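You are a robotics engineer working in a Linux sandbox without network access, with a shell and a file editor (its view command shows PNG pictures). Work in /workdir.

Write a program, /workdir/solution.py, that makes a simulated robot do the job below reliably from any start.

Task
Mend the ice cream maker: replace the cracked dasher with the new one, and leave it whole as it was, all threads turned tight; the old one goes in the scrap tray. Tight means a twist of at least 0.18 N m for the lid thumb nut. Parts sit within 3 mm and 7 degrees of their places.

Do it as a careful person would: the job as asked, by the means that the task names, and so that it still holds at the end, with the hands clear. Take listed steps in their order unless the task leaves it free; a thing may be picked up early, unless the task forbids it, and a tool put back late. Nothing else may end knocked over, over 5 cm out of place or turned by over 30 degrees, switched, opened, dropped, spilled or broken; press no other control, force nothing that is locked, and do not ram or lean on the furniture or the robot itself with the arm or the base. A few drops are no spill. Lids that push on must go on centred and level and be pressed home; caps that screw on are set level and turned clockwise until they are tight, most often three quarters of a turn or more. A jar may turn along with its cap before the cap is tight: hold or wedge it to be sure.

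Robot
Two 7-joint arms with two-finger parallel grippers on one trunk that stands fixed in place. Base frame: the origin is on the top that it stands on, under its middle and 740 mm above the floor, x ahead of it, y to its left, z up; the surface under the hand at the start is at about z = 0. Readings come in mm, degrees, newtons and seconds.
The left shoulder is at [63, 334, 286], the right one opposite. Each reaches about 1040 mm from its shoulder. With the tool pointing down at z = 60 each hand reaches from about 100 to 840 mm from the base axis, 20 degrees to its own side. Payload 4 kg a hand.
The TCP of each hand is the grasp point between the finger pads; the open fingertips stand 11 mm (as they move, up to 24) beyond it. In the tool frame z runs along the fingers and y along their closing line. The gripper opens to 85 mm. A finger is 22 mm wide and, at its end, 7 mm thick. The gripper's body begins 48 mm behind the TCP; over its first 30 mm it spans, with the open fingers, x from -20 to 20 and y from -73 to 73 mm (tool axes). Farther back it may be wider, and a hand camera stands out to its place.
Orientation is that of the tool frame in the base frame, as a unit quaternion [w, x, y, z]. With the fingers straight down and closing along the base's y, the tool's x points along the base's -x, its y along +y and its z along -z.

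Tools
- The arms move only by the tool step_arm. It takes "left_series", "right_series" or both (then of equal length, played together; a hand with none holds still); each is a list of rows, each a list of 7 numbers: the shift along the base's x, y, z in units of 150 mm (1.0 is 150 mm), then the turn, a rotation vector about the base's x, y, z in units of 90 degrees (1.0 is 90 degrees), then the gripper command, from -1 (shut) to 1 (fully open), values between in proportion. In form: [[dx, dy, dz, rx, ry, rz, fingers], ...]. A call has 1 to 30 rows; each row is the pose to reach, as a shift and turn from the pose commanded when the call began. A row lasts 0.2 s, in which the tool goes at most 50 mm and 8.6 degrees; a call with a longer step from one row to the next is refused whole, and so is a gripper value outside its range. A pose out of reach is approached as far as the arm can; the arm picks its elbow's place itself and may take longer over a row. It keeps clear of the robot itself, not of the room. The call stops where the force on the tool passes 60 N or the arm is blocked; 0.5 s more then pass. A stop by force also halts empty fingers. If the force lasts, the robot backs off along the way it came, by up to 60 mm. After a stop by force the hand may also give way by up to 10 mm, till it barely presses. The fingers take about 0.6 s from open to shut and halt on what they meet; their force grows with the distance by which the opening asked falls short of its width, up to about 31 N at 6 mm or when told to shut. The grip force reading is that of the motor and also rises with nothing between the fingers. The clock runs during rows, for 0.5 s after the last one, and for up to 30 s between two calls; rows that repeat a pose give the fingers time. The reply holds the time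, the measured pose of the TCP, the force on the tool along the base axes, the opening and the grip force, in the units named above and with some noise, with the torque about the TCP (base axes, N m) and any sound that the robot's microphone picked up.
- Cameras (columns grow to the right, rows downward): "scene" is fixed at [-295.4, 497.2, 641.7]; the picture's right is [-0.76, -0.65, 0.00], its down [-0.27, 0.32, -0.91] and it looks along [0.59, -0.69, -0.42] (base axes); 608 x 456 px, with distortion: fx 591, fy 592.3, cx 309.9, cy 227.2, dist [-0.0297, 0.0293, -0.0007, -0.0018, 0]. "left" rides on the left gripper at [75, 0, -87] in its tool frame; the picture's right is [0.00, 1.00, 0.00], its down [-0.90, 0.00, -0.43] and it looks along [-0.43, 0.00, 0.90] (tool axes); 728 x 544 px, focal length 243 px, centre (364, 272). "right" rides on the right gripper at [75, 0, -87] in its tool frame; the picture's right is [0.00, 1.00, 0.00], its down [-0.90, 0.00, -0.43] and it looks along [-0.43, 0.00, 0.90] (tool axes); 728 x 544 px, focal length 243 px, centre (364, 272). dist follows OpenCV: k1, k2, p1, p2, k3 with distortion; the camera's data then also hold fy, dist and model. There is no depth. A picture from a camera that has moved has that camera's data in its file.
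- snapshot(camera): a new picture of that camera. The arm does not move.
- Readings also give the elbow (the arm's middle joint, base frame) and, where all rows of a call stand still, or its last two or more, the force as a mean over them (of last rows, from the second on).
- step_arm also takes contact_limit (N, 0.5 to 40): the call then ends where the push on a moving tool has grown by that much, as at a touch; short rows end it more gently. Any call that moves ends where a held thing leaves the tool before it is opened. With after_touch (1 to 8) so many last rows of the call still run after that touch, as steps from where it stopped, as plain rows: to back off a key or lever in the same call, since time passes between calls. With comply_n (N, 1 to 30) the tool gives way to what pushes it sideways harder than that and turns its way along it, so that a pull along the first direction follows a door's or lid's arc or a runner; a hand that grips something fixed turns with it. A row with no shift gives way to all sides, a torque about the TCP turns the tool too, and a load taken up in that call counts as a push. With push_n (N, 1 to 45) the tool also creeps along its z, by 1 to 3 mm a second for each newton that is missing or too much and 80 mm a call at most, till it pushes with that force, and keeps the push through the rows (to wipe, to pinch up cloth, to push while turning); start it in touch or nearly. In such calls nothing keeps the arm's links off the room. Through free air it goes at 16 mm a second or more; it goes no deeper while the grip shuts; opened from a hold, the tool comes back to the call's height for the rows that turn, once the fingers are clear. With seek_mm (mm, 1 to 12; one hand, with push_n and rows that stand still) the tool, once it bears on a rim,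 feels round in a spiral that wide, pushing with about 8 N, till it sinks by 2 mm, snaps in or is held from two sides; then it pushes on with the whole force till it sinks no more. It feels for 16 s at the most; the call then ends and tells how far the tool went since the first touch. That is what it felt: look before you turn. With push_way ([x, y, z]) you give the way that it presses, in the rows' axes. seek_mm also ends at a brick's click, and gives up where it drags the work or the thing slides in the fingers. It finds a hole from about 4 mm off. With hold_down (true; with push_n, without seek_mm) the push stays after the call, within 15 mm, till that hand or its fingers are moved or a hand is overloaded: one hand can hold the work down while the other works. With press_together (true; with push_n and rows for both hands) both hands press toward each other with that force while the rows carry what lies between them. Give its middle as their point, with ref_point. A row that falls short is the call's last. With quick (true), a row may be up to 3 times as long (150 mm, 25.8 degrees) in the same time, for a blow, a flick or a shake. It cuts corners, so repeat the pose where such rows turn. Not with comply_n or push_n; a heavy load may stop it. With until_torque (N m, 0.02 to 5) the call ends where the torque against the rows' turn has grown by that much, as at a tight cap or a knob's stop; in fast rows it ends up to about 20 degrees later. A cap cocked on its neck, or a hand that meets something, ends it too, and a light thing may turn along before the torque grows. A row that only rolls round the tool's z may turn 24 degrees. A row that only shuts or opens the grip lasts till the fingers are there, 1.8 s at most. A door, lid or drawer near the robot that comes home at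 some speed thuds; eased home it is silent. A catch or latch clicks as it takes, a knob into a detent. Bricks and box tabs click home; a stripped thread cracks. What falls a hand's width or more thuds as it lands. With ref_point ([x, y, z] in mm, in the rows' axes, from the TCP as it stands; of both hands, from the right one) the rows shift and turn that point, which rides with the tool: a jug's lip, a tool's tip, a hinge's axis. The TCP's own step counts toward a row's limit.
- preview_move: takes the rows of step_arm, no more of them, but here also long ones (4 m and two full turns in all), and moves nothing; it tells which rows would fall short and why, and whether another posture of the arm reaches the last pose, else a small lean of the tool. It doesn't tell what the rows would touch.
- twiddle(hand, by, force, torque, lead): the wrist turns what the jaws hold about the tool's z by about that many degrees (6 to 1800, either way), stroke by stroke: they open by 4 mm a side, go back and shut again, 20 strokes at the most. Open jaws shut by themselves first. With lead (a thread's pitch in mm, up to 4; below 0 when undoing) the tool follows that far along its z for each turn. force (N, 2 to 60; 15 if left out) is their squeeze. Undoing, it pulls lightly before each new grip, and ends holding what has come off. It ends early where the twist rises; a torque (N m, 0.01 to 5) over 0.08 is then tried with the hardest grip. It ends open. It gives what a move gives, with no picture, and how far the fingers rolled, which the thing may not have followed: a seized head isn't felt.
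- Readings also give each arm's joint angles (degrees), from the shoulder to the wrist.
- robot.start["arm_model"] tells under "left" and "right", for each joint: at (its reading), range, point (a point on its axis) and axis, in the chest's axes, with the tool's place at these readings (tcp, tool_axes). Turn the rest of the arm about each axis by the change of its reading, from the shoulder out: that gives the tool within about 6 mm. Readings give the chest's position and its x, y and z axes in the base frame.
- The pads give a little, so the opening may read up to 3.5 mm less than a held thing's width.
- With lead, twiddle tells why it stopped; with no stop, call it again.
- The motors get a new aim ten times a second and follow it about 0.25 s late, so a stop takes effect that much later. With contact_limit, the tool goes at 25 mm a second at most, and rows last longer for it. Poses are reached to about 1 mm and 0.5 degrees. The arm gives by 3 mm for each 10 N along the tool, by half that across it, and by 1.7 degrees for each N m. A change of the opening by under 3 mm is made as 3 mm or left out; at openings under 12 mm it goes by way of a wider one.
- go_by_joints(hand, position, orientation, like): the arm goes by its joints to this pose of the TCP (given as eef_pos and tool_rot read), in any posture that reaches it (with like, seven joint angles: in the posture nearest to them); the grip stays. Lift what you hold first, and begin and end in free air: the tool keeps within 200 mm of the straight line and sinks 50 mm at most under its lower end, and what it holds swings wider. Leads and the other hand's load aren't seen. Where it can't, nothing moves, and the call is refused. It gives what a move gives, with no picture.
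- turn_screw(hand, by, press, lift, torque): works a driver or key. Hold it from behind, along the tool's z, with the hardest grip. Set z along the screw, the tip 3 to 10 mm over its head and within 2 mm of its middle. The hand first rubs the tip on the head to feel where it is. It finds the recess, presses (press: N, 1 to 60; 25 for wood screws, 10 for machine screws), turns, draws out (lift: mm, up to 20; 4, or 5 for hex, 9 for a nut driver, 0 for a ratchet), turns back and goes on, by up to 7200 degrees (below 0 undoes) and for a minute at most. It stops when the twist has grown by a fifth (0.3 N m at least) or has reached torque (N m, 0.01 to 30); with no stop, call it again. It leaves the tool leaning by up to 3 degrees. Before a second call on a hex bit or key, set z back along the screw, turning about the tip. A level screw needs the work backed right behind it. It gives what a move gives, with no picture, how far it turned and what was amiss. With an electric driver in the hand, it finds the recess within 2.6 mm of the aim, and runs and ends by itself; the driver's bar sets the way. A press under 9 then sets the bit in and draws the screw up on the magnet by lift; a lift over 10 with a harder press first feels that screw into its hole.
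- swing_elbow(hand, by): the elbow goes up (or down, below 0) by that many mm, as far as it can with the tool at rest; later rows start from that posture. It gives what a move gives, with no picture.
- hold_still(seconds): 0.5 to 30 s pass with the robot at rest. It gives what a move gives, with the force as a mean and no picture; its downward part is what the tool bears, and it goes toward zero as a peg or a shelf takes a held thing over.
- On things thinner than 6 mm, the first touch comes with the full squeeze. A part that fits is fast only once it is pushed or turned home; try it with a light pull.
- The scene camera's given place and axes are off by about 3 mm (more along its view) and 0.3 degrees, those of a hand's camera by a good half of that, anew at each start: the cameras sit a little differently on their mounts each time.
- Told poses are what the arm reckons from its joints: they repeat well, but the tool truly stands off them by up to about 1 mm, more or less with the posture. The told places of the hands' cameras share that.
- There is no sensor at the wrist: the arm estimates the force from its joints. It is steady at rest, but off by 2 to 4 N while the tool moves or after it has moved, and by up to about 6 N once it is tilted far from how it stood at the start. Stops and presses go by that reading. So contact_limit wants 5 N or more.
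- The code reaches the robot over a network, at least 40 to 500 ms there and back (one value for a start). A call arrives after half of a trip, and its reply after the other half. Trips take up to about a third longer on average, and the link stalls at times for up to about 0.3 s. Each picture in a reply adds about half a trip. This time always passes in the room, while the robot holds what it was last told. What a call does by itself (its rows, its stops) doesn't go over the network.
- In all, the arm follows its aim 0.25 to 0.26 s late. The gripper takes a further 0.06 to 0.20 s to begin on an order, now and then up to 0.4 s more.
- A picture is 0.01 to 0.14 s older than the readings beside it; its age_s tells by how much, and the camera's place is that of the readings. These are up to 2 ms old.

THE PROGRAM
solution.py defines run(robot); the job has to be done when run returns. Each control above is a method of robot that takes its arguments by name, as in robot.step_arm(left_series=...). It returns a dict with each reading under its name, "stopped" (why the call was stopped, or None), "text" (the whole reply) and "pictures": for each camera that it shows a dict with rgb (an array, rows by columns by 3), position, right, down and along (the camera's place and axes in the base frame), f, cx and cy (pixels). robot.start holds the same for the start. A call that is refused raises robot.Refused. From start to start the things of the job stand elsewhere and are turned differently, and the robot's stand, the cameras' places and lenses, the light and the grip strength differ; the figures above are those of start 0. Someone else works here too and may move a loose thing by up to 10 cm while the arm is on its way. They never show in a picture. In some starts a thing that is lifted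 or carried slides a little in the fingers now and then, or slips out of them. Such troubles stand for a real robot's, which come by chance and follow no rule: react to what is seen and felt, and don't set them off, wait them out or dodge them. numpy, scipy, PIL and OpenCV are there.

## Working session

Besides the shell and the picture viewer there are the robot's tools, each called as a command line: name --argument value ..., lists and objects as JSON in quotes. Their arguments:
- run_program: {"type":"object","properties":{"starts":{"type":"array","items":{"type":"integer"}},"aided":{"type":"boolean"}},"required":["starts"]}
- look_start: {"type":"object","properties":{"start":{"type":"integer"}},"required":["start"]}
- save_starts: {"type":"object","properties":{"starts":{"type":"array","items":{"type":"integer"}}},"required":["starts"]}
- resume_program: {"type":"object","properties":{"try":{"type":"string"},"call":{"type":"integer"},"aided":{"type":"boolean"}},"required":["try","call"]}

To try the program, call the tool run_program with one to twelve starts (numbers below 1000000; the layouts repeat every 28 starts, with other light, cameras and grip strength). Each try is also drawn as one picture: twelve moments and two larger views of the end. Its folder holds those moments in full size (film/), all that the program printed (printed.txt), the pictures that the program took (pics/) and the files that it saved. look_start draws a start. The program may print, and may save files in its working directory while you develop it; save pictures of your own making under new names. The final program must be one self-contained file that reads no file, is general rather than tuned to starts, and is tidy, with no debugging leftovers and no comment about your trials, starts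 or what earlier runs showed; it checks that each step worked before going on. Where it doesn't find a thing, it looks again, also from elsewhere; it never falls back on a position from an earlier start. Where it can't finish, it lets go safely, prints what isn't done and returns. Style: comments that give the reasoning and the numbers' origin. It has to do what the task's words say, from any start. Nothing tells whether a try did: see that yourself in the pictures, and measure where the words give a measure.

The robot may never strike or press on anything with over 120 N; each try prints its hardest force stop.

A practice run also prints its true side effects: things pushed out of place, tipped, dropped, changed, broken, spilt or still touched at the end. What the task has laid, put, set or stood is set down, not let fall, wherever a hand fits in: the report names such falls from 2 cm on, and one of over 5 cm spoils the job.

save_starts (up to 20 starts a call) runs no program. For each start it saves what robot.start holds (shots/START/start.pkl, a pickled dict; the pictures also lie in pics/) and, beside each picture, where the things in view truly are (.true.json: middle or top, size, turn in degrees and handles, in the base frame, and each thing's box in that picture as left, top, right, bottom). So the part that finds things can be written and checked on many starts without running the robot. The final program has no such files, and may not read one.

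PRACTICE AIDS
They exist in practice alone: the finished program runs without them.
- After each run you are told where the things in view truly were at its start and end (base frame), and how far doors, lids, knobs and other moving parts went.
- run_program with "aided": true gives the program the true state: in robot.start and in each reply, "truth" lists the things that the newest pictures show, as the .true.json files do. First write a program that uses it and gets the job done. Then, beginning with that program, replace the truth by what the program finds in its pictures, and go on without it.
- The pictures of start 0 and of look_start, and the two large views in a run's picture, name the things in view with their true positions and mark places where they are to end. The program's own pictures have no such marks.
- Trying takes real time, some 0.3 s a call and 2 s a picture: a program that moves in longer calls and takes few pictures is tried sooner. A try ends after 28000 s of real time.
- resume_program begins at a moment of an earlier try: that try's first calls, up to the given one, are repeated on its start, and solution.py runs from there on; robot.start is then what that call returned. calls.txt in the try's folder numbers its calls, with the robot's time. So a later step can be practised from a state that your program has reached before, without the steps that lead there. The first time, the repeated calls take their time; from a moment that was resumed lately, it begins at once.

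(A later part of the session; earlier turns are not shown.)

```bash
cd /workdir/dev; cat src/40_plan.py
```

```text
# ------------------------------------------------------------------------------------- planning

# Balls (x, y, z, radius in the tool frame) round the half-open fingers, the gripper's body,
# the camera on its bracket and the wrist.
HAND_BALLS = np.array([(0, 34, 8, 16), (0, -34, 8, 16), (0, 46, -22, 20), (0, -46, -22, 20),
                       (0, 50, -60, 26), (0, -50, -60, 26), (0, 0, -85, 42), (0, 0, -130, 46),
                       (80, 20, -100, 29), (80, -20, -100, 29), (45, 0, -125, 26),
                       (0, 0, -185, 72), (0, 0, -250, 52)], float)
LINK_RADIUS = 55.0
# The arms' columns, and the camera mast that leans back from between them.
COLUMNS = [cylinder(PALE, 50, (0, 340), 60, y) for y in (330, -330)]
MAST = [cylinder(PLAIN, 65, (0, 130)), box(PLAIN, (-22, 22), (-22, 22), (0, 800), shift(15) @ turn(y=-12.5))]
TRUNK = Thing('trunk', COLUMNS + MAST, local=np.eye(4))
WRIST_FLIP = 50.0  # degrees; postures further apart than this are not joined by a straight move
STEEPEST = 75.0  # degrees; the most that a hand may lean
HOVER = 60.0  # a hand this high over its work has it in the middle of its picture
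PEEK = shift(x=-100)  # the lid hides the tub from the camera unless the hand stands back so far


def insets(points, corners):
    """How far points lie within each side of a convex outline whose corners run anticlockwise."""
    sides = np.roll(corners, -1, axis=0) - corners
    inward = sides[:, ::-1] * [-1, 1] / norm(sides, axis=1)[:, None]
    return points[..., :2] @ inward.T - (corners * inward).sum(1)


def finger_points(width):
    """Points on the fingertips, from shut on a width to open round it."""
    tip, inner, outer = fingertip(width), width / 2 + 3, (width + SPARE) / 2 + 7
    return np.array(list(product((-11, 0, 11), (-outer, -inner, inner, outer), (tip, tip - 18))))


def lean_cost(tools, limit):
    """What it costs to lean the hand, the more so if one finger is lower than the other."""
    lean = lean_of(tools)
    return np.where(lean < limit, lean / 25 + (np.maximum(lean - 45, 0) / 12) ** 2 + 5 * np.abs(tools[..., 2, 1]), np.inf)


class Planner:
    """Chooses hands, grasps, places and ways that are within reach and clear of everything."""

    def __init__(self, world, arms):
        self.world, self.arms, self.last = world, arms, None
        self.doubt = 0.0  # so much chance is added to the costs, so that a plan that failed is not repeated

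    def other(self, arm):
        return self.arms[arm is self.arms[0]]

    @staticmethod
    def balls(arm, postures, part=None, held=None):
        """Centres (per posture) and radii of balls round an arm, its hand and the part it holds."""
        tools, joints = arm.forward(postures)
        links = [np.linspace(joints[:, a], joints[:, b], 7, axis=1)[:, first:] for a, b, first in ((1, 3, 3), (3, 5, 1))]
        centres = [apply(tools, HAND_BALLS[:, :3]), *links]
        radii = [HAND_BALLS[:, 3], np.full(10, LINK_RADIUS)]
        if part is not None:
            centres.append(apply(tools @ held, part.points))
            radii.append(np.full(len(part.points), 4.0))
        return np.concatenate(centres, 1), np.concatenate(radii)

    def clearance(self, balls, ignore=()):
        """For each posture, the least distance of its balls from the things on the table."""
        centres, radii = balls
        things = [t for t in self.world.placed() if t not in ignore and t.root not in ignore and not isinstance(t.on, Arm)]
        return (np.min([thing.distance(centres) for thing in things + [TRUNK]], axis=0) - radii).min(-1)

    def room(self, balls, ignore=()):
        """Like clearance, with the table itself and a wall along its edge behind the leaflet."""
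        centres, radii = balls
        room = np.minimum(self.clearance(balls, ignore), (centres[..., 2] - radii).min(-1))
        if self.world.leaflet.local is None:
            return room
        corners = self.world.table
        wall = np.argmax((corners - np.roll(corners, -1, axis=0)) @ self.world.leaflet.pose[:2, 0])
        return np.minimum(room, (insets(centres, corners)[..., wall] - radii).min(-1))

    def fingers_fit(self, tools, width, part):
        """Whether the fingertips have room at each tool pose, the part itself aside."""
        return self.room((apply(tools, finger_points(width)), 0.0), [part]) > 1

    def rests(self, arm):
        """Where an idle arm may wait, and its balls there; further outward it leaves the other more room."""
        poses = np.array([shift(*arm.shoulder[:2]) @ turn(z=arm.sign * outward) @ shift(out, 0, 400) @ turn(z=180) @ DOWN
                          for outward, out in ((0, 190), (0, 300), (35, 220), (60, 290), (85, 340))])
        centres, radii = self.balls(arm, arm.inverse(poses))
        room = self.room((centres, radii), self.world.parts)
        free = room >= min(40, room[:2].min())
        return poses[free], (centres[free], radii)

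    @staticmethod
    def between(balls, others):
        """The gap between two arms, for each posture of the one and each of the other."""
        gaps = norm(balls[0][:, None, :, None] - others[0][:, None], axis=-1)
        return (gaps - balls[1][:, None] - others[1]).min((2, 3))

    def cost(self, arm, tools, lift=0.0, part=None, held=None, base=None):
        """How awkward it is to work on a part at each tool pose, coming and going from `lift` above it.

        If the part is `held` (its pose in the hand), it has to keep clear of all but its base, too.
        """
        high = arm.inverse(shift(z=lift) @ tools)
        low = arm.inverse(tools, high)
        cost = np.where(np.abs(high - low).max(1) < WRIST_FLIP, self.doubt * RANDOM.random(len(tools)), np.inf)
        others = self.rests(self.other(arm))[1]
        for postures, height in ((low, 0), (high, lift)):
            cost += arm.strain(postures) / 2
            fit = np.isfinite(cost)
            if fit.any():
                centres, radii = self.balls(arm, postures[fit])
                gaps = self.between((centres, radii), others)
                first = 0 if height else 2  # at work the fingertips are checked apart
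                room = self.room((centres[:, first:], radii[first:]), [part])
                if held is not None:
                    points = apply(shift(z=height) @ tools[fit] @ held, part.points)
                    room = np.minimum(room, self.clearance((points, 4.0), [part, base]))
                cost[fit] += np.where((room > 6) & (gaps.max(1) > 25),
                                      np.maximum(30 - room, 0) / 15 + (gaps < 60).sum(1) / 8, np.inf)
        return cost

    def goal(self, arm, part, held, width, base, places, costs):
        """The best of some places on a base (None: the table) for a part held so, and its cost."""
        fitting = base is self.world.tub
        lift = part.lift if fitting else HOVER
        tools = (places if base is None else base.pose @ places) @ inv(held)
        costs = costs + lean_cost(tools, part.lean if fitting else STEEPEST)
        likely = np.argsort(costs + arm.strain(arm.inverse(tools)))[:40]
        places, tools, costs = places[likely], tools[likely], costs[likely]
        costs = costs + self.cost(arm, tools, lift, part, held, base)
        if fitting and part is self.world.lid:
            costs += self.cost(arm, shift(z=lift) @ tools @ PEEK, 0, part, held) / 4
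        costs[~self.fingers_fit(shift(z=3) @ tools, width, part)] = np.inf
        return places[costs.argmin()], costs.min()

    def bounds(self, part, grips, base, places, costs):
        """For each grip, the least that it can cost to put a part at one of some places."""
        return (costs + lean_cost(places @ grips[:, None], part.lean if base is self.world.tub else STEEPEST)).min(1)

    def grips(self, part, grasp, pose):
        """A grasp's tool poses that come from above, each drawn back until the hand has room, and their costs."""
        limit = 3 if part.threaded else part.lean if part.on is self.world.tub else STEEPEST
        costs = grasp.cost + lean_cost(pose @ grasp.tools, limit)
        grips = grasp.tools[np.isfinite(costs), None] @ shift(z=-np.arange(18))
        free = self.fingers_fit(pose @ grips, grasp.width, part)
        free &= (part.distance(apply(grips, finger_points(grasp.width)), np.eye(4)) > 1).all(-1)
        free &= (part.distance(apply(grips, HAND_BALLS[2:, :3]), np.eye(4)) > HAND_BALLS[2:, 3]).all(-1)
        some = np.flatnonzero(free.any(1))
        back = free[some].argmax(1)
        return grips[some, back], costs[np.isfinite(costs)][some] + back / 5

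    def carry(self, part, base, places, costs):
        """The hand, its pose in the part's frame and the width to take a part by, so that it can be put
        at one of the places; None if there is no such way."""
        choices = []
        if isinstance(part.on, Arm):
            choices.append((0.0, 0.0, part.on, inv(part.local), part.width))
        for grasp in [] if choices else part.grasps:
            grips, own = self.grips(part, grasp, part.pose)
            bounds = self.bounds(part, grips, base, places, costs)
            for arm in self.arms if len(grips) else []:
                taking = self.cost(arm, part.pose @ grips, part.lift if part.on is self.world.tub else HOVER, part)
                taking += own + (arm is not self.last) / 2 + 5 * arm.glare
                if part in self.world.nuts and self.world.tub in (part.on, base):
                    taking += self.sweep(arm, part)[2]
                choices += zip(taking + bounds, taking, repeat(arm), grips, repeat(grasp.width))
        best, least = None, np.inf
        for bound, taking, arm, grip, width in sorted(choices, key=lambda choice: choice[0])[:150]:
            if bound < least:
                cost = taking + self.goal(arm, part, inv(grip), width, base, places, costs)[1]
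                if cost < least:
                    best, least = (arm, grip, width), cost
        return best

    def sweep(self, arm, nut):
        """The widest range of the hand's yaw that is free over a nut's stud, and its cost."""
        tool = shift(*(self.world.tub.pose @ nut.seat @ nut.grasps[0].tools[0])[:3, 3])
        heading = -arm.sign * arm.inverse((tool @ DOWN)[None])[0, 0]
        yaws = heading + np.arange(-160, 161, 10)  # the last joint is at 0 with the camera outward
        costs = self.cost(arm, tool @ turn(z=yaws + 180) @ DOWN, nut.lift, nut)
        edges = np.flatnonzero(np.diff(np.r_[0, np.isfinite(costs), 0])).reshape(-1, 2)
        first, end = max(edges, key=lambda edge: edge[1] - edge[0], default=(0, 0))
        if end - first < 13:  # the last strokes need 120 degrees
            return 0.0, 0.0, np.inf
        return yaws[first], yaws[end - 1], costs[first:end].min() + 33 / (end - first)

    def spots(self, part, stance):
        """Free places on the table for a part in a stance, and their costs: the nearer the tub, the better."""
        x, y, yaw = np.array(list(product(range(160, 760, 30), range(-690, 691, 30), range(0, 360, 45)))).T
        places = shift(x, y) @ turn(z=yaw) @ stance
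        outline = apply(places, part.points[ConvexHull(apply(stance, part.points)[:, :2]).vertices])
        inside = insets(outline, self.world.table).min((1, 2)) > 50
        places, outline = places[inside], outline[inside]
        outline = np.concatenate([outline, (outline + part.centre(places)[:, None]) / 2], axis=1)
        room = np.min([self.clearance((outline + (0, 0, z), 0.0), [part]) for z in (0, 100)], axis=0)  # ears overhang
        way = norm(part.centre(places)[:, :2] - self.world.tub.pose[:2, 3], axis=1)
        costs = np.where(room > 20, np.maximum(70 - room, 0) / 25 + way / 180, np.inf)
        best = np.argsort(costs)[:900]
        return places[best], costs[best]

    def onward(self, part, places, goals):
        """What it costs at each of some places of one stance to take a part anew and bring it to one of the goals."""
        costs = np.full(len(places), 30.0)
        for grasp, goal in product(part.grasps, goals):
            grips, own = self.grips(part, grasp, places[0])
            likely = np.argsort(own + self.bounds(part, grips, *goal))[:6] if len(grips) else []
            for arm, best in product(self.arms, likely):
                cost = own[best] + self.goal(arm, part, inv(grips[best]), grasp.width, *goal)[1]
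                better = costs > cost + 1
                if better.any():
                    taking = self.cost(arm, places[better] @ grips[best], HOVER, part)
                    costs[better] = np.minimum(costs[better], cost + taking)
        return costs

    def shove(self, part):
        """A hand, a pose for its shut fingers behind a part and a level way to push it into the open; or None."""
        points, corners = apply(part.pose, part.points), apply(part.pose, part.corners)
        floor, lift = max(corners[:, 2].min(), 0), corners[:, 2].max() + 40
        points[:, 2] = np.maximum(points[:, 2], floor + 10)
        yaw, lean = np.array(list(product(range(0, 360, 15), range(-48, 61, 12)))).T
        hands = turn(z=yaw) @ DOWN @ turn(y=lean) @ shift(z=-fingertip(0))
        hands[:, :3, 3] += part.centre(part.pose) * (1, 1, 0)
        hands[:, 2, 3] += floor + 3 + 11 * np.abs(hands[:, 2, 0])  # the fingertips' lower corner stays 3 mm up
        best, least = None, np.inf
        for way in np.array(ring(45, 16))[:, :3, 3] if floor < 8 else []:
            room = self.clearance((points + np.linspace(0, 1, 5)[:, None, None] * way, 0.0), [part])
            if room.min() < min(room[0], 10) - 3 or insets(points + way, self.world.table).min() < 30:
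                continue
            starts = shift(*np.outer(way, np.linspace(-3, 0, 30))) @ hands[:, None]
            touching = (part.distance(apply(starts, finger_points(0))) < 1).any(-1)
            tools = starts[np.arange(len(hands)), touching.argmax(1) - 1]
            worth = min(room[-1], 60) / 10 - norm(points.mean(0) + way - (400, 0, 0)) / 40  # room, and easy reach
            costs = np.where(touching.any(1), lean_cost(tools, STEEPEST) - worth, np.inf)
            for arm in self.arms:
                both = costs + sum(np.where(self.fingers_fit(poses, 0, part), self.cost(arm, poses, lift, part), np.inf)
                                   for poses in (tools, shift(*way) @ tools))
                if both.min() < least:
                    best, least = (arm, tools[both.argmin()], lift, way), both.min()
        return best

    def outlook(self, point, height, views):
        """A hand, and a pose for it at about that height, that shows a point from a new side; or None."""
        x, y, z, yaw = np.array([(*step[:2, 3], z, yaw) for step in ring(110, 8) + ring(220, 8)
                                 for z in (0, 70, 140) for yaw in range(0, 360, 45)]).T
        tools = shift(point[0] + x, point[1] + y, height + z) @ turn(z=yaw) @ DOWN
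        behind_fingers = x * tools[:, 0, 0] + y * tools[:, 1, 0] > 50
        novelty = np.min([norm((tools @ CAMERA - view.camera)[:, :2, 3], axis=1) for view in views], axis=0, initial=200)
        costs = np.hypot(x, y) / 40 + z / 40 + 4 * behind_fingers - novelty / 40
        costs = np.array([costs + self.cost(arm, tools, 0, *arm.burden) + 5 * arm.glare + 3 * bool(arm.load)
                          + (arm is not self.last) for arm in self.arms])
        side, best = np.unravel_index(costs.argmin(), costs.shape)
        return (self.arms[side], tools[best]) if np.isfinite(costs[side, best]) else None

    def route(self, arm, target):
        """The way to a pose in free air: how far to rise straight, then the postures to pass."""
        other = self.other(arm)
        others = self.balls(other, other.joints[None], *other.burden)
        rises = (40, 80, 130, 190, 260)
        upright, end = arm.inverse(arm.pose[None], arm.joints)[0], arm.inverse(target[None])[0]
        starts, lower = [(0, arm.joints)], upright
        for rise in rises:
            higher = arm.inverse((shift(z=rise) @ arm.pose)[None], lower)
            if np.isinf(arm.strain(higher)[0]) or np.abs(higher - lower).max() > WRIST_FLIP:
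                break
            lower = higher[0]
            starts.append((rise, lower))
        # Detours: high in front of the arm, above the target, or with the shoulder raised.
        middles = arm.inverse(np.array([shift(*arm.shoulder[:2]) @ shift(out, 0, z) @ DOWN
                                        for out, z in ((400, 340), (500, 380), (330, 460))]))
        middles[:, [0, 6]] = (upright + end)[[0, 6]] / 2
        raised = -np.eye(7)[1]
        middles = [(300, posture) for posture in (*middles, arm.joints + 20 * raised)]
        ends = [(rise + 20, arm.inverse((shift(z=rise) @ target)[None], end)[0]) for rise in rises]
        ends += [(100 + 8 * angle, end + angle * raised) for angle in (12, 24, 36)]
        # If those fail: along the fingers, and by way of chance postures.
        ends += [(700 + back, arm.inverse((target @ shift(z=-back))[None], end)[0]) for back in (60, 130)]
        chance = np.linspace(upright, end, 120) + 15 * raised + RANDOM.normal(0, (25, 15, 0, 20, 30, 30, 30), (120, 7))
        middles += [(1500, posture) for posture in chance[np.isfinite(arm.strain(chance))]]
        ends = [stop for stop in ends if np.isfinite(arm.strain(stop[1][None])[0])]
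        ways = [[stop for stop in (*way, (0, end)) if stop] for way in product(starts, [None] + middles, [None] + ends)]

        @cache
        def room(first, last):
            balls = self.balls(arm, np.linspace(first, last, 30), *arm.burden)
            return min(self.room(balls).min(), self.between(balls, others).min())

        here, there = (room(tuple(posture), tuple(posture)) for posture in (arm.joints, end))
        given = min(here, there)  # no way is wider than its own ends
        best, most = None, -np.inf
        for way in sorted(ways, key=lambda way: sum(stop[0] for stop in way)):
            if most > min(25 if sum(stop[0] for stop in way) < 1500 else 10, given - 4):
                break
            legs = [(tuple(a[1]), tuple(b[1])) for a, b in zip(way, way[1:])]
            if all(room(*leg) > most + 3 for leg in legs):
                best, most = way, min(room(*leg) for leg in legs)
        if there < 0 or most < min(5, given - 4):
            raise Trouble(f'the {arm.side} arm has no free way')
        return best[0][0], [posture for _, posture in best]

    def travel(self, arm, target):
        if apart(arm.pose, target, 25, 12):
            rise, postures = self.route(arm, target)
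            if rise:
                arm.step((0, 0, rise))
            poses = [*arm.forward(np.array(postures))[0][1:-1], target]
            for first, last, pose in zip(postures, postures[1:], poses):
                arm.swing(first, last, pose)
        elif apart(arm.pose, target, 3, 1.5):
            arm.move(target)

    def go(self, arm, target):
        """Bring a hand to a pose in free air, with the other arm out of its way."""
        other, self.last = self.other(arm), arm
        poses = np.array([shift(z=rise) @ pose for pose in (arm.pose, target) for rise in (-60, 0, 100)])
        rests, others = self.rests(other)
        gaps = self.between(self.balls(arm, arm.inverse(poses), *arm.burden), others).min(0)
        good = rests[gaps >= min(60, gaps.max())]
        if all(apart(other.pose, pose, 20, 20) for pose in good):
            self.travel(other, good[0])
        self.travel(arm, target)
```

```bash
cd /workdir/dev; cat src/50_job.py src/60_run.py
```

```text
# ------------------------------------------------------------------------------------------ job

PITCH = 1.0  # mm a turn: the studs are M6
THREAD = 1080.0  # degrees from a nut's first bite to its seat
TIGHT = 0.25  # N m: the 0.18 asked for, and a margin
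SPRING = 1.7  # degrees that the arm gives for each N m
SEARCH = np.array(list(product((200, 450, 700), range(-625, 626, 250))))  # one look shows well over 250 mm square


class Job:
    def __init__(self, robot):
        self.robot, self.world = robot, World()
        self.arms = [Arm(robot, 'left'), Arm(robot, 'right')]
        self.planner, self.eyes = Planner(self.world, self.arms), Eyes(robot, self.world)
        self.first_views = [self.eyes.look(arm, robot.start) for arm in self.arms]

    # ---- looking

    def survey(self):
        """Look over the table with both hands from high up, and find the large things."""
        views = list(self.first_views)
        for arm in self.arms:  # up and back from the leaflet's top, whose place is not known yet
            if arm.pose[2, 3] < 360:
                arm.step((*(arm.shoulder[:2] - arm.pose[:2, 3]) / 6, 370 - arm.pose[2, 3]))
        for arm in sorted(self.arms, key=lambda arm: arm.sign * arm.pose[1, 3]):
            self.planner.travel(arm, shift(340, arm.sign * 200, 390) @ turn(z=180) @ DOWN)
            views.append(self.eyes.look(arm))
        self.world.table = table_outline(views)
        views = [view for view in views if view.glare < 0.15] or views
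        for thing in self.world.bases * 2:  # in the second round, each is seen among all the others
            pose = self.eyes.find(thing, views)
            if pose is not None:
                self.world.settle(thing, pose)
        self.search_lost()

    def look_at(self, point, height, views):
        """Add to some views one of a point from a new side, if a hand can get it."""
        arm, tool = self.planner.outlook(point, height, views) or (None, None)
        if arm:
            self.planner.go(arm, tool)
            if arm.load is None and arm.opening < OPEN:
                arm.jaws(OPEN)
            views.append(self.eyes.look(arm))

    def search(self, thing):
        """Look for a thing from one place after another: round where it was last, then all over the table."""
        near = [getattr(thing, 'fell_from', None), None if thing.local is None else thing.centre(thing.pose)]
        points, views = [point for point in near if point is not None for _ in range(3)], []
        for point in *points, *SEARCH[insets(SEARCH, self.world.table).min(1) > -100]:
            self.look_at(point, 330, views)
            pose = self.eyes.find(thing, views[-3:]) if len(views) > 1 else None
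            if pose is not None and thing in self.world.parts:  # how it lies shows only from close by
                close = []
                for _ in range(3):
                    self.look_at(thing.centre(pose), apply(pose, thing.corners)[:, 2].max() + 90, close)
                pose = self.eyes.find(thing, close)
            if pose is not None:
                return pose
        raise Trouble(f'the {thing.name} is not to be seen')

    def search_lost(self):
        for thing in self.world.things:
            if thing.lost:
                self.world.settle(thing, self.search(thing))

    def confirm(self, view, thing):
        """Take a thing's exact place from a picture; if it is not where it was, the plan is void."""
        before = thing.pose
        if not self.eyes.follow(thing, view):
            thing.lost = True
            raise Trouble(f'the {thing.name} is not where it was')
        if apart(before, thing.pose, 15, 10):
            raise Trouble(f'the {thing.name} has moved')

    def inspect(self, arm, part):
        """See that a part is in its place, and what it stands on, too."""
        view, local = self.eyes.look(arm), part.local
        for thing in dict.fromkeys((part.root, part)):
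            self.confirm(view, thing)
        if part.on is self.world.tub and part not in self.world.dashers and not apart(local, part.local, 2, 5):
            part.local = local  # the whole machine's outline places it better than its own does

    # ---- taking

    def approach(self, part, arm, grip, width):
        """Look at a part from just above it and bring the open fingers round it."""
        self.planner.go(arm, shift(z=min(HOVER, part.lift)) @ part.pose @ grip)
        if arm.opening < OPEN:
            arm.jaws(OPEN)
        self.inspect(arm, part)
        tool = part.pose @ grip
        part.width, arm.opening = width, width + SPARE
        arm.move(shift(z=45) @ tool)
        if arm.feel(tool[2, 3]) > 3:
            part.lost = True
            raise Trouble(f'the fingers met something on their way to the {part.name}')

    def pick(self, part, arm, grip, width):
        if part.on is arm:
            return
        self.approach(part, arm, grip, width)
        if part.threaded:
            self.unscrew(arm, part)
        else:
            arm.grip(part)
        height, (entry, lift) = arm.pose[2, 3], (part.entry, part.lift) if part.on is self.world.tub else (15, HOVER)
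        part.origin = part.on, part.local
        part.on, part.local, arm.load = arm, inv(grip), part
        if arm.feel(height + entry) > 3:
            arm.feel(height)
            (part.on, part.local), arm.load = part.origin, None
            raise Trouble(f'the {part.name} does not come free')
        arm.step((0, 0, height + lift - arm.pose[2, 3]))

    def take(self, part, *goal):
        """Get a part into a hand that can bring it to a goal, if need be by way of the table."""
        for _ in range(5):
            plan = self.planner.carry(part, *goal)
            if plan:
                return self.pick(part, *plan)
            self.lay_aside(part, goal)
        raise Trouble(f'neither hand can bring the {part.name} to its place')

    # ---- putting

    def bring(self, part, base, places, costs):
        """Carry a held part to over the best of the places and look at both; gives that place as seen now."""
        arm, world = part.on, self.world
        for _ in range(3):
            held = part.local
            place, cost = self.planner.goal(arm, part, held, part.width, base, places, costs)
            if np.isinf(cost):
                break
            pose = place if base is None else base.pose @ place
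            hover = shift(z=part.lift if base is world.tub else HOVER) @ pose @ inv(held)
            closing = base is world.tub and part is world.lid
            self.planner.go(arm, hover @ PEEK if closing else hover)
            view = self.eyes.look(arm)
            self.eyes.follow(part, view)
            if base is not None:
                self.confirm(view, base)
            if closing:
                self.confirm(view, world.new)
                if not self.stands(world.new):
                    raise Trouble('the new dasher no longer stands straight')
            if not apart(held, part.local, 12, 6):
                return place if base is None else base.pose @ place
        raise Trouble(f'the {part.name} cannot be brought to its place as it is held')

    def release(self, arm, part, base, pose):
        arm.load = None
        part.rest(base, pose)
        arm.jaws(part.width + SPARE)
        arm.step((0, 0, HOVER), mm=20)

    def set_down(self, part, base, places, costs):
        """Put a held part on the table or in the tray, letting go only once it rests there."""
        arm, pose = part.on, self.bring(part, base, places, costs)
        tool = pose @ inv(part.local)
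        arm.move(shift(z=40) @ tool)
        # A dasher that lies tips in the fingers under 3 N, too little to feel: it is taken by height.
        beyond = 2 if part in self.world.dashers else 8
        if arm.feel(tool[2, 3] + 8) > 3 or abs(arm.feel(tool[2, 3], 2, beyond)) > 7:
            raise Trouble(f'the {part.name} did not come to rest at the height expected')
        if part in self.world.dashers:  # let go, its shaft sinks level
            pose[:3, :3] = turn(*np.degrees(np.cross((0, 0, pose[2, 2]), pose[:3, 2])))[:3, :3] @ pose[:3, :3]
        self.release(arm, part, base, pose)
        self.inspect(arm, part)

    def lay_aside(self, part, *goals):
        """Put a part on a free place of the table, in the handiest stance that a hand can give it.

        If that is not upright, the place is one from which it can go on to a goal or to a handier stance.
        """
        for stance in part.stances:
            places, costs = self.planner.spots(part, stance)
            goal = None, places, costs + (self.planner.onward(part, places, goals) if stance[2, 2] < 1 else 0)
            plan, goals = self.planner.carry(part, *goal), (*goals, goal)
            if plan:
                self.pick(part, *plan)
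                return self.set_down(part, *goal)
        self.shove(part)

    def shove(self, part):
        """Push a part that lies too close to something to be gripped into the open, and find it there."""
        plan = part.on is None and self.planner.shove(part)
        if not plan:
            raise Trouble(f'neither hand can lay the {part.name} aside')
        arm, tool, lift, way = plan
        self.planner.go(arm, shift(z=lift) @ tool)
        arm.jaws(0)
        part.lost = True
        if arm.feel(tool[2, 3], 3) < 3:
            arm.step(way, mm=5, contact_limit=10)
            part.local = shift(*(arm.pose - tool)[:2, 3]) @ part.local
            arm.step(-way / 10)
        arm.step((0, 0, lift))
        self.search_lost()

    def insert(self, part, yaws, costs=0.0, proud=0.0):
        """Lower a part onto the machine, at one of the yaws, until it is no more than `proud` short of its seat."""
        goal = self.world.tub, part.seat @ turn(z=np.array(yaws)), costs + np.zeros(len(yaws))
        self.take(part, *goal)
        arm, pose = part.on, self.bring(part, *goal)
        height, held = part.entry, part.local
        arm.move(shift(z=part.lift) @ pose @ inv(held))
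        for nudge in part.nudges:
            tool = pose @ nudge @ inv(part.local)
            arm.move(shift(z=height + 5) @ tool)
            height = proud + arm.feel(tool[2, 3] + proud, 2 if height < 30 else 3, beyond=5)
            if abs(height - proud) < 3:
                return arm, pose
            arm.step((0, 0, 4))
            self.eyes.follow(part, self.eyes.look(arm))  # it may have slid in the fingers
            if height < proud or apart(held, part.local, 3 if proud else 15, 7):
                break
        raise Trouble(f'the {part.name} stops {height:.0f} mm off its seat')

    def fit(self, part, yaws, costs=0.0):
        arm, pose = self.insert(part, yaws, costs)
        arm.step((0, 0, -5), mm=1.5, contact_limit=10)  # press it home
        self.release(arm, part, self.world.tub, pose)
        self.inspect(arm, part)

    def stands(self, dasher):
        """Whether a dasher stands in the can as it should; left to lean, it would tip by 9 degrees."""
        return dasher.on is self.world.tub and tilt_between(dasher.local, dasher.seat) < 2.5 and not all(
            apart(dasher.local, dasher.seat @ turn(z=yaw), 4, 5) for yaw in (0, 180))

    # ---- threads

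    def leeway(self, arm, nut):
        """How far the hand over a nut may turn from where it is: clockwise (below 0) and anticlockwise."""
        low, high, cost = self.planner.sweep(arm, nut)
        if not np.isfinite(cost):
            raise Trouble(f'there is no room to turn the {nut.name}')
        middle = ((low + high) / 2 - yaw_of(arm.pose) + 180) % 360 - 180
        half = max((high - low) / 2 - 30 * self.planner.doubt, 50)  # after trouble, keep off the ends
        return middle - half, middle + half

    def wind(self, arm, nut, angle):
        """Turn a nut by an angle (positive undoes it) in strokes as long as the room allows, or until it binds.

        The fingers are round the nut at the start, open or shut, and hold it at the end.
        """
        low, high = self.leeway(arm, nut)
        yaw, way, left = 0.0, np.sign(angle), abs(angle)
        guard = {'until_torque': 0.4} if angle < -20 else {'hold': 2}
        while left > 0:
            room = high - yaw if way > 0 else yaw - low
            wanted = min(left, high - low)
            if room < (min(wanted, 60) if arm.opening == 0 else wanted):
                arm.jaws(nut.width + 12)
                back = max(wanted, 90) - room  # so short strokes follow on, past the corners where the pads slip
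                arm.roll(-way * back)
                yaw, room = yaw - way * back, room + back
            if arm.opening > 0:
                arm.grip(nut)
            stroke, before = way * min(left, room), yaw_of(arm.pose)
            if arm.roll(stroke, stroke / 360 * PITCH, **guard):
                stroke, left = 10 - (before - yaw_of(arm.pose) + 10) % 360, 0
            yaw, left, nut.wound = yaw + stroke, left - abs(stroke), nut.wound - stroke

    @staticmethod
    def holds(arm):
        """Try a gripped nut with a light pull: on its thread it resists with the tub's weight."""
        arm.step(hold=2)
        slack = arm.force[2]
        arm.step((0, 0, 3), hold=3)
        pull = slack - arm.force[2]
        arm.step((0, 0, -3))
        return pull > 4

    def unscrew(self, arm, nut):
        for angle in (THREAD + 120, *[240] * 6):
            self.wind(arm, nut, angle)
            if not self.holds(arm):
                nut.threaded = False
                return
        raise Trouble(f'the {nut.name} does not come off')

    def tighten(self, arm, nut):
        """Turn a nut on until it is tight, the last of the way in short strokes.

        The twist shows in how far the arm springs on as the fingers open. One reading may be far off,
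        so eight strokes have to show it: by then the pads slip on the nut, which the thread can bear.
        Should the tub turn along instead, which takes 0.45 N m, the nut is tight as well.
        """
        tub, before, firm = self.world.tub, self.world.tub.pose, 0
        for stroke in range(90):
            self.wind(arm, nut, -max(THREAD - 20 - nut.wound, 7))
            strained = arm.pose
            arm.jaws(nut.width + 12)
            twist = difference(arm.pose, strained)[1][2] / SPRING
            self.probe(arm, nut, twist)
            if twist > TIGHT:
                firm += 1
                if firm == 8 or self.eyes.follow(tub, self.eyes.look(arm)) and apart(before, tub.pose, 9, 6):
                    return
            if stroke == 15 and firm < 3:  # it may never have caught the thread
                arm.grip(nut)
                nut.threaded = self.holds(arm)
                if not nut.threaded:
                    break
        raise Trouble(f'the {nut.name} does not get tight')

    # ---- the steps

    def take_off(self, part):
        for _ in range(4):
            if part.on is None and abs(part.pose[2, 3]) < 3 and part.pose[2, 2] > 0.99:
                return
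            self.lay_aside(part)
        raise Trouble(f'the {part.name} does not stand on the table')

    def scrap(self, part):
        if part.on is self.world.tray:
            return
        # Lying along the tray with its foot on the floor (4 mm up), the shaft rising by 9 degrees:
        # that keeps the fingertips off the floor and leaves the dasher 1 cm to sink.
        along, skew, end, face = np.array(list(product((-10, 0, 10), range(-30, 31, 10), (0, 180), (90, -90)))).T
        lying = shift(z=9) @ turn(z=end + skew) @ turn(y=81) @ turn(z=face)
        corners = apply(lying, part.corners)[..., :2]
        places = shift(along) @ shift(*-(corners.min(1) + corners.max(1)).T / 2) @ lying
        goal = self.world.tray, places, np.abs(along) / 10 + np.abs(skew) / 20
        self.take(part, *goal)
        self.set_down(part, *goal)

    def stand(self, dasher):
        # A hand that cannot give it the right yaw stands it at another, and it is then taken anew.
        yaws = np.arange(0, 360, 30)
        for _ in range(4):
            if self.stands(dasher):
                return
            self.fit(dasher, yaws, 6.0 * (yaws % 180 > 0))
        raise Trouble(f'the {dasher.name} does not stand straight')

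    def close(self, lid):
        if not self.stands(self.world.new):
            self.take_off(lid)
            self.stand(self.world.new)
        self.fit(lid, [0])

    def screw_on(self, nut):
        tub, proud = self.world.tub, THREAD / 360 * PITCH
        if nut.threaded:
            plan = self.planner.carry(nut, tub, nut.local[None], np.zeros(1))
            if not plan:
                raise Trouble(f'neither hand can reach the {nut.name}')
            arm = plan[0]
            self.approach(nut, *plan)
        else:
            arm, pose = self.insert(nut, range(0, 360, 20), proud=proud)
            # The stud now holds it level. However it sat in the fingers, they take it anew by its axis.
            arm.load, nut.threaded, nut.wound = None, True, 0.0
            nut.rest(tub, pose)
            arm.jaws(nut.width + 12)
            upright = shift(z=proud) @ pose @ nut.grasps[0].tools[0]
            arm.move(shift(*upright[:3, 3]) @ turn(z=yaw_of(arm.pose) + 180) @ DOWN)
        self.tighten(arm, nut)
        self.release(arm, nut, tub, nut.pose)
        if nut.wound < 360:
            self.take_off(nut)
            raise Trouble(f'the {nut.name} bound long before its seat')

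    def crown(self, crank):
        self.fit(crank, [(yaw_of(self.world.new.local) + 45) % 90 - 45])  # its hole has to match the dasher's square

    def steps(self):
        world = self.world
        return [('find the things', self.survey),
                *[(f'take off the {part.name}', self.take_off, part) for part in (world.crank, *world.nuts, world.lid)],
                ('lay the cracked dasher in the scrap tray', self.scrap, world.old),
                ('put in the new dasher', self.stand, world.new),
                ('put on the lid', self.close, world.lid),
                *[(f'screw the {nut.name} tight', self.screw_on, nut) for nut in world.nuts],
                ('put on the crank', self.crown, world.crank)]

    # ---- carrying them out

    def back_off(self):
        """Raise the hands from their work: a held dasher has to clear the tub, the fingers the crank."""
        for arm in self.arms:
            if arm.load is None and arm.opening == 0:
                arm.jaws(min(arm.gap + SPARE, OPEN))
            height = 310 if arm.load in self.world.dashers else 270
            if arm.pose[2, 3] < height - 5:
                arm.feel(min(height, arm.pose[2, 3] + 140))

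    def let_go(self):
        """Lower what a hand still holds until it touches, and leave it there."""
        for arm in self.arms:
            if arm.load:
                arm.feel(arm.pose[2, 3] - apply(arm.load.pose, arm.load.corners)[:, 2].min())
                self.release(arm, arm.load, None, arm.load.pose)

    def attempt(self, name, step, *arguments):
        """Carry out a step; after trouble, look for what is lost and plan the step anew."""
        for again in range(9):
            self.planner.doubt = 0.5 * max(again - 1, 0)
            try:
                if again:
                    self.back_off()
                    self.search_lost()
                if again % 2:
                    self.lay_down()  # a fresh grip may help
                step(*arguments)
                return True
            except (Trouble, self.robot.Refused) as trouble:
                print(f'Trying to {name}: {trouble}.')
        return False

    def lay_down(self):
        for arm in self.arms:
            if arm.load and arm.load not in self.world.dashers:
                self.lay_aside(arm.load)

    def run(self):
        steps = self.steps()
        while steps and self.attempt(*steps[0]):
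            steps.pop(0)
        for ending in (self.back_off, self.lay_down, self.let_go, self.back_off):
            try:
                ending()
            except (Trouble, self.robot.Refused) as trouble:
                print(f'Clearing the hands: {trouble}.')
        if steps:
            print('Not done: ' + '; '.join(step[0] for step in steps) + '.')


def run(robot):
    Job(robot).run()
```

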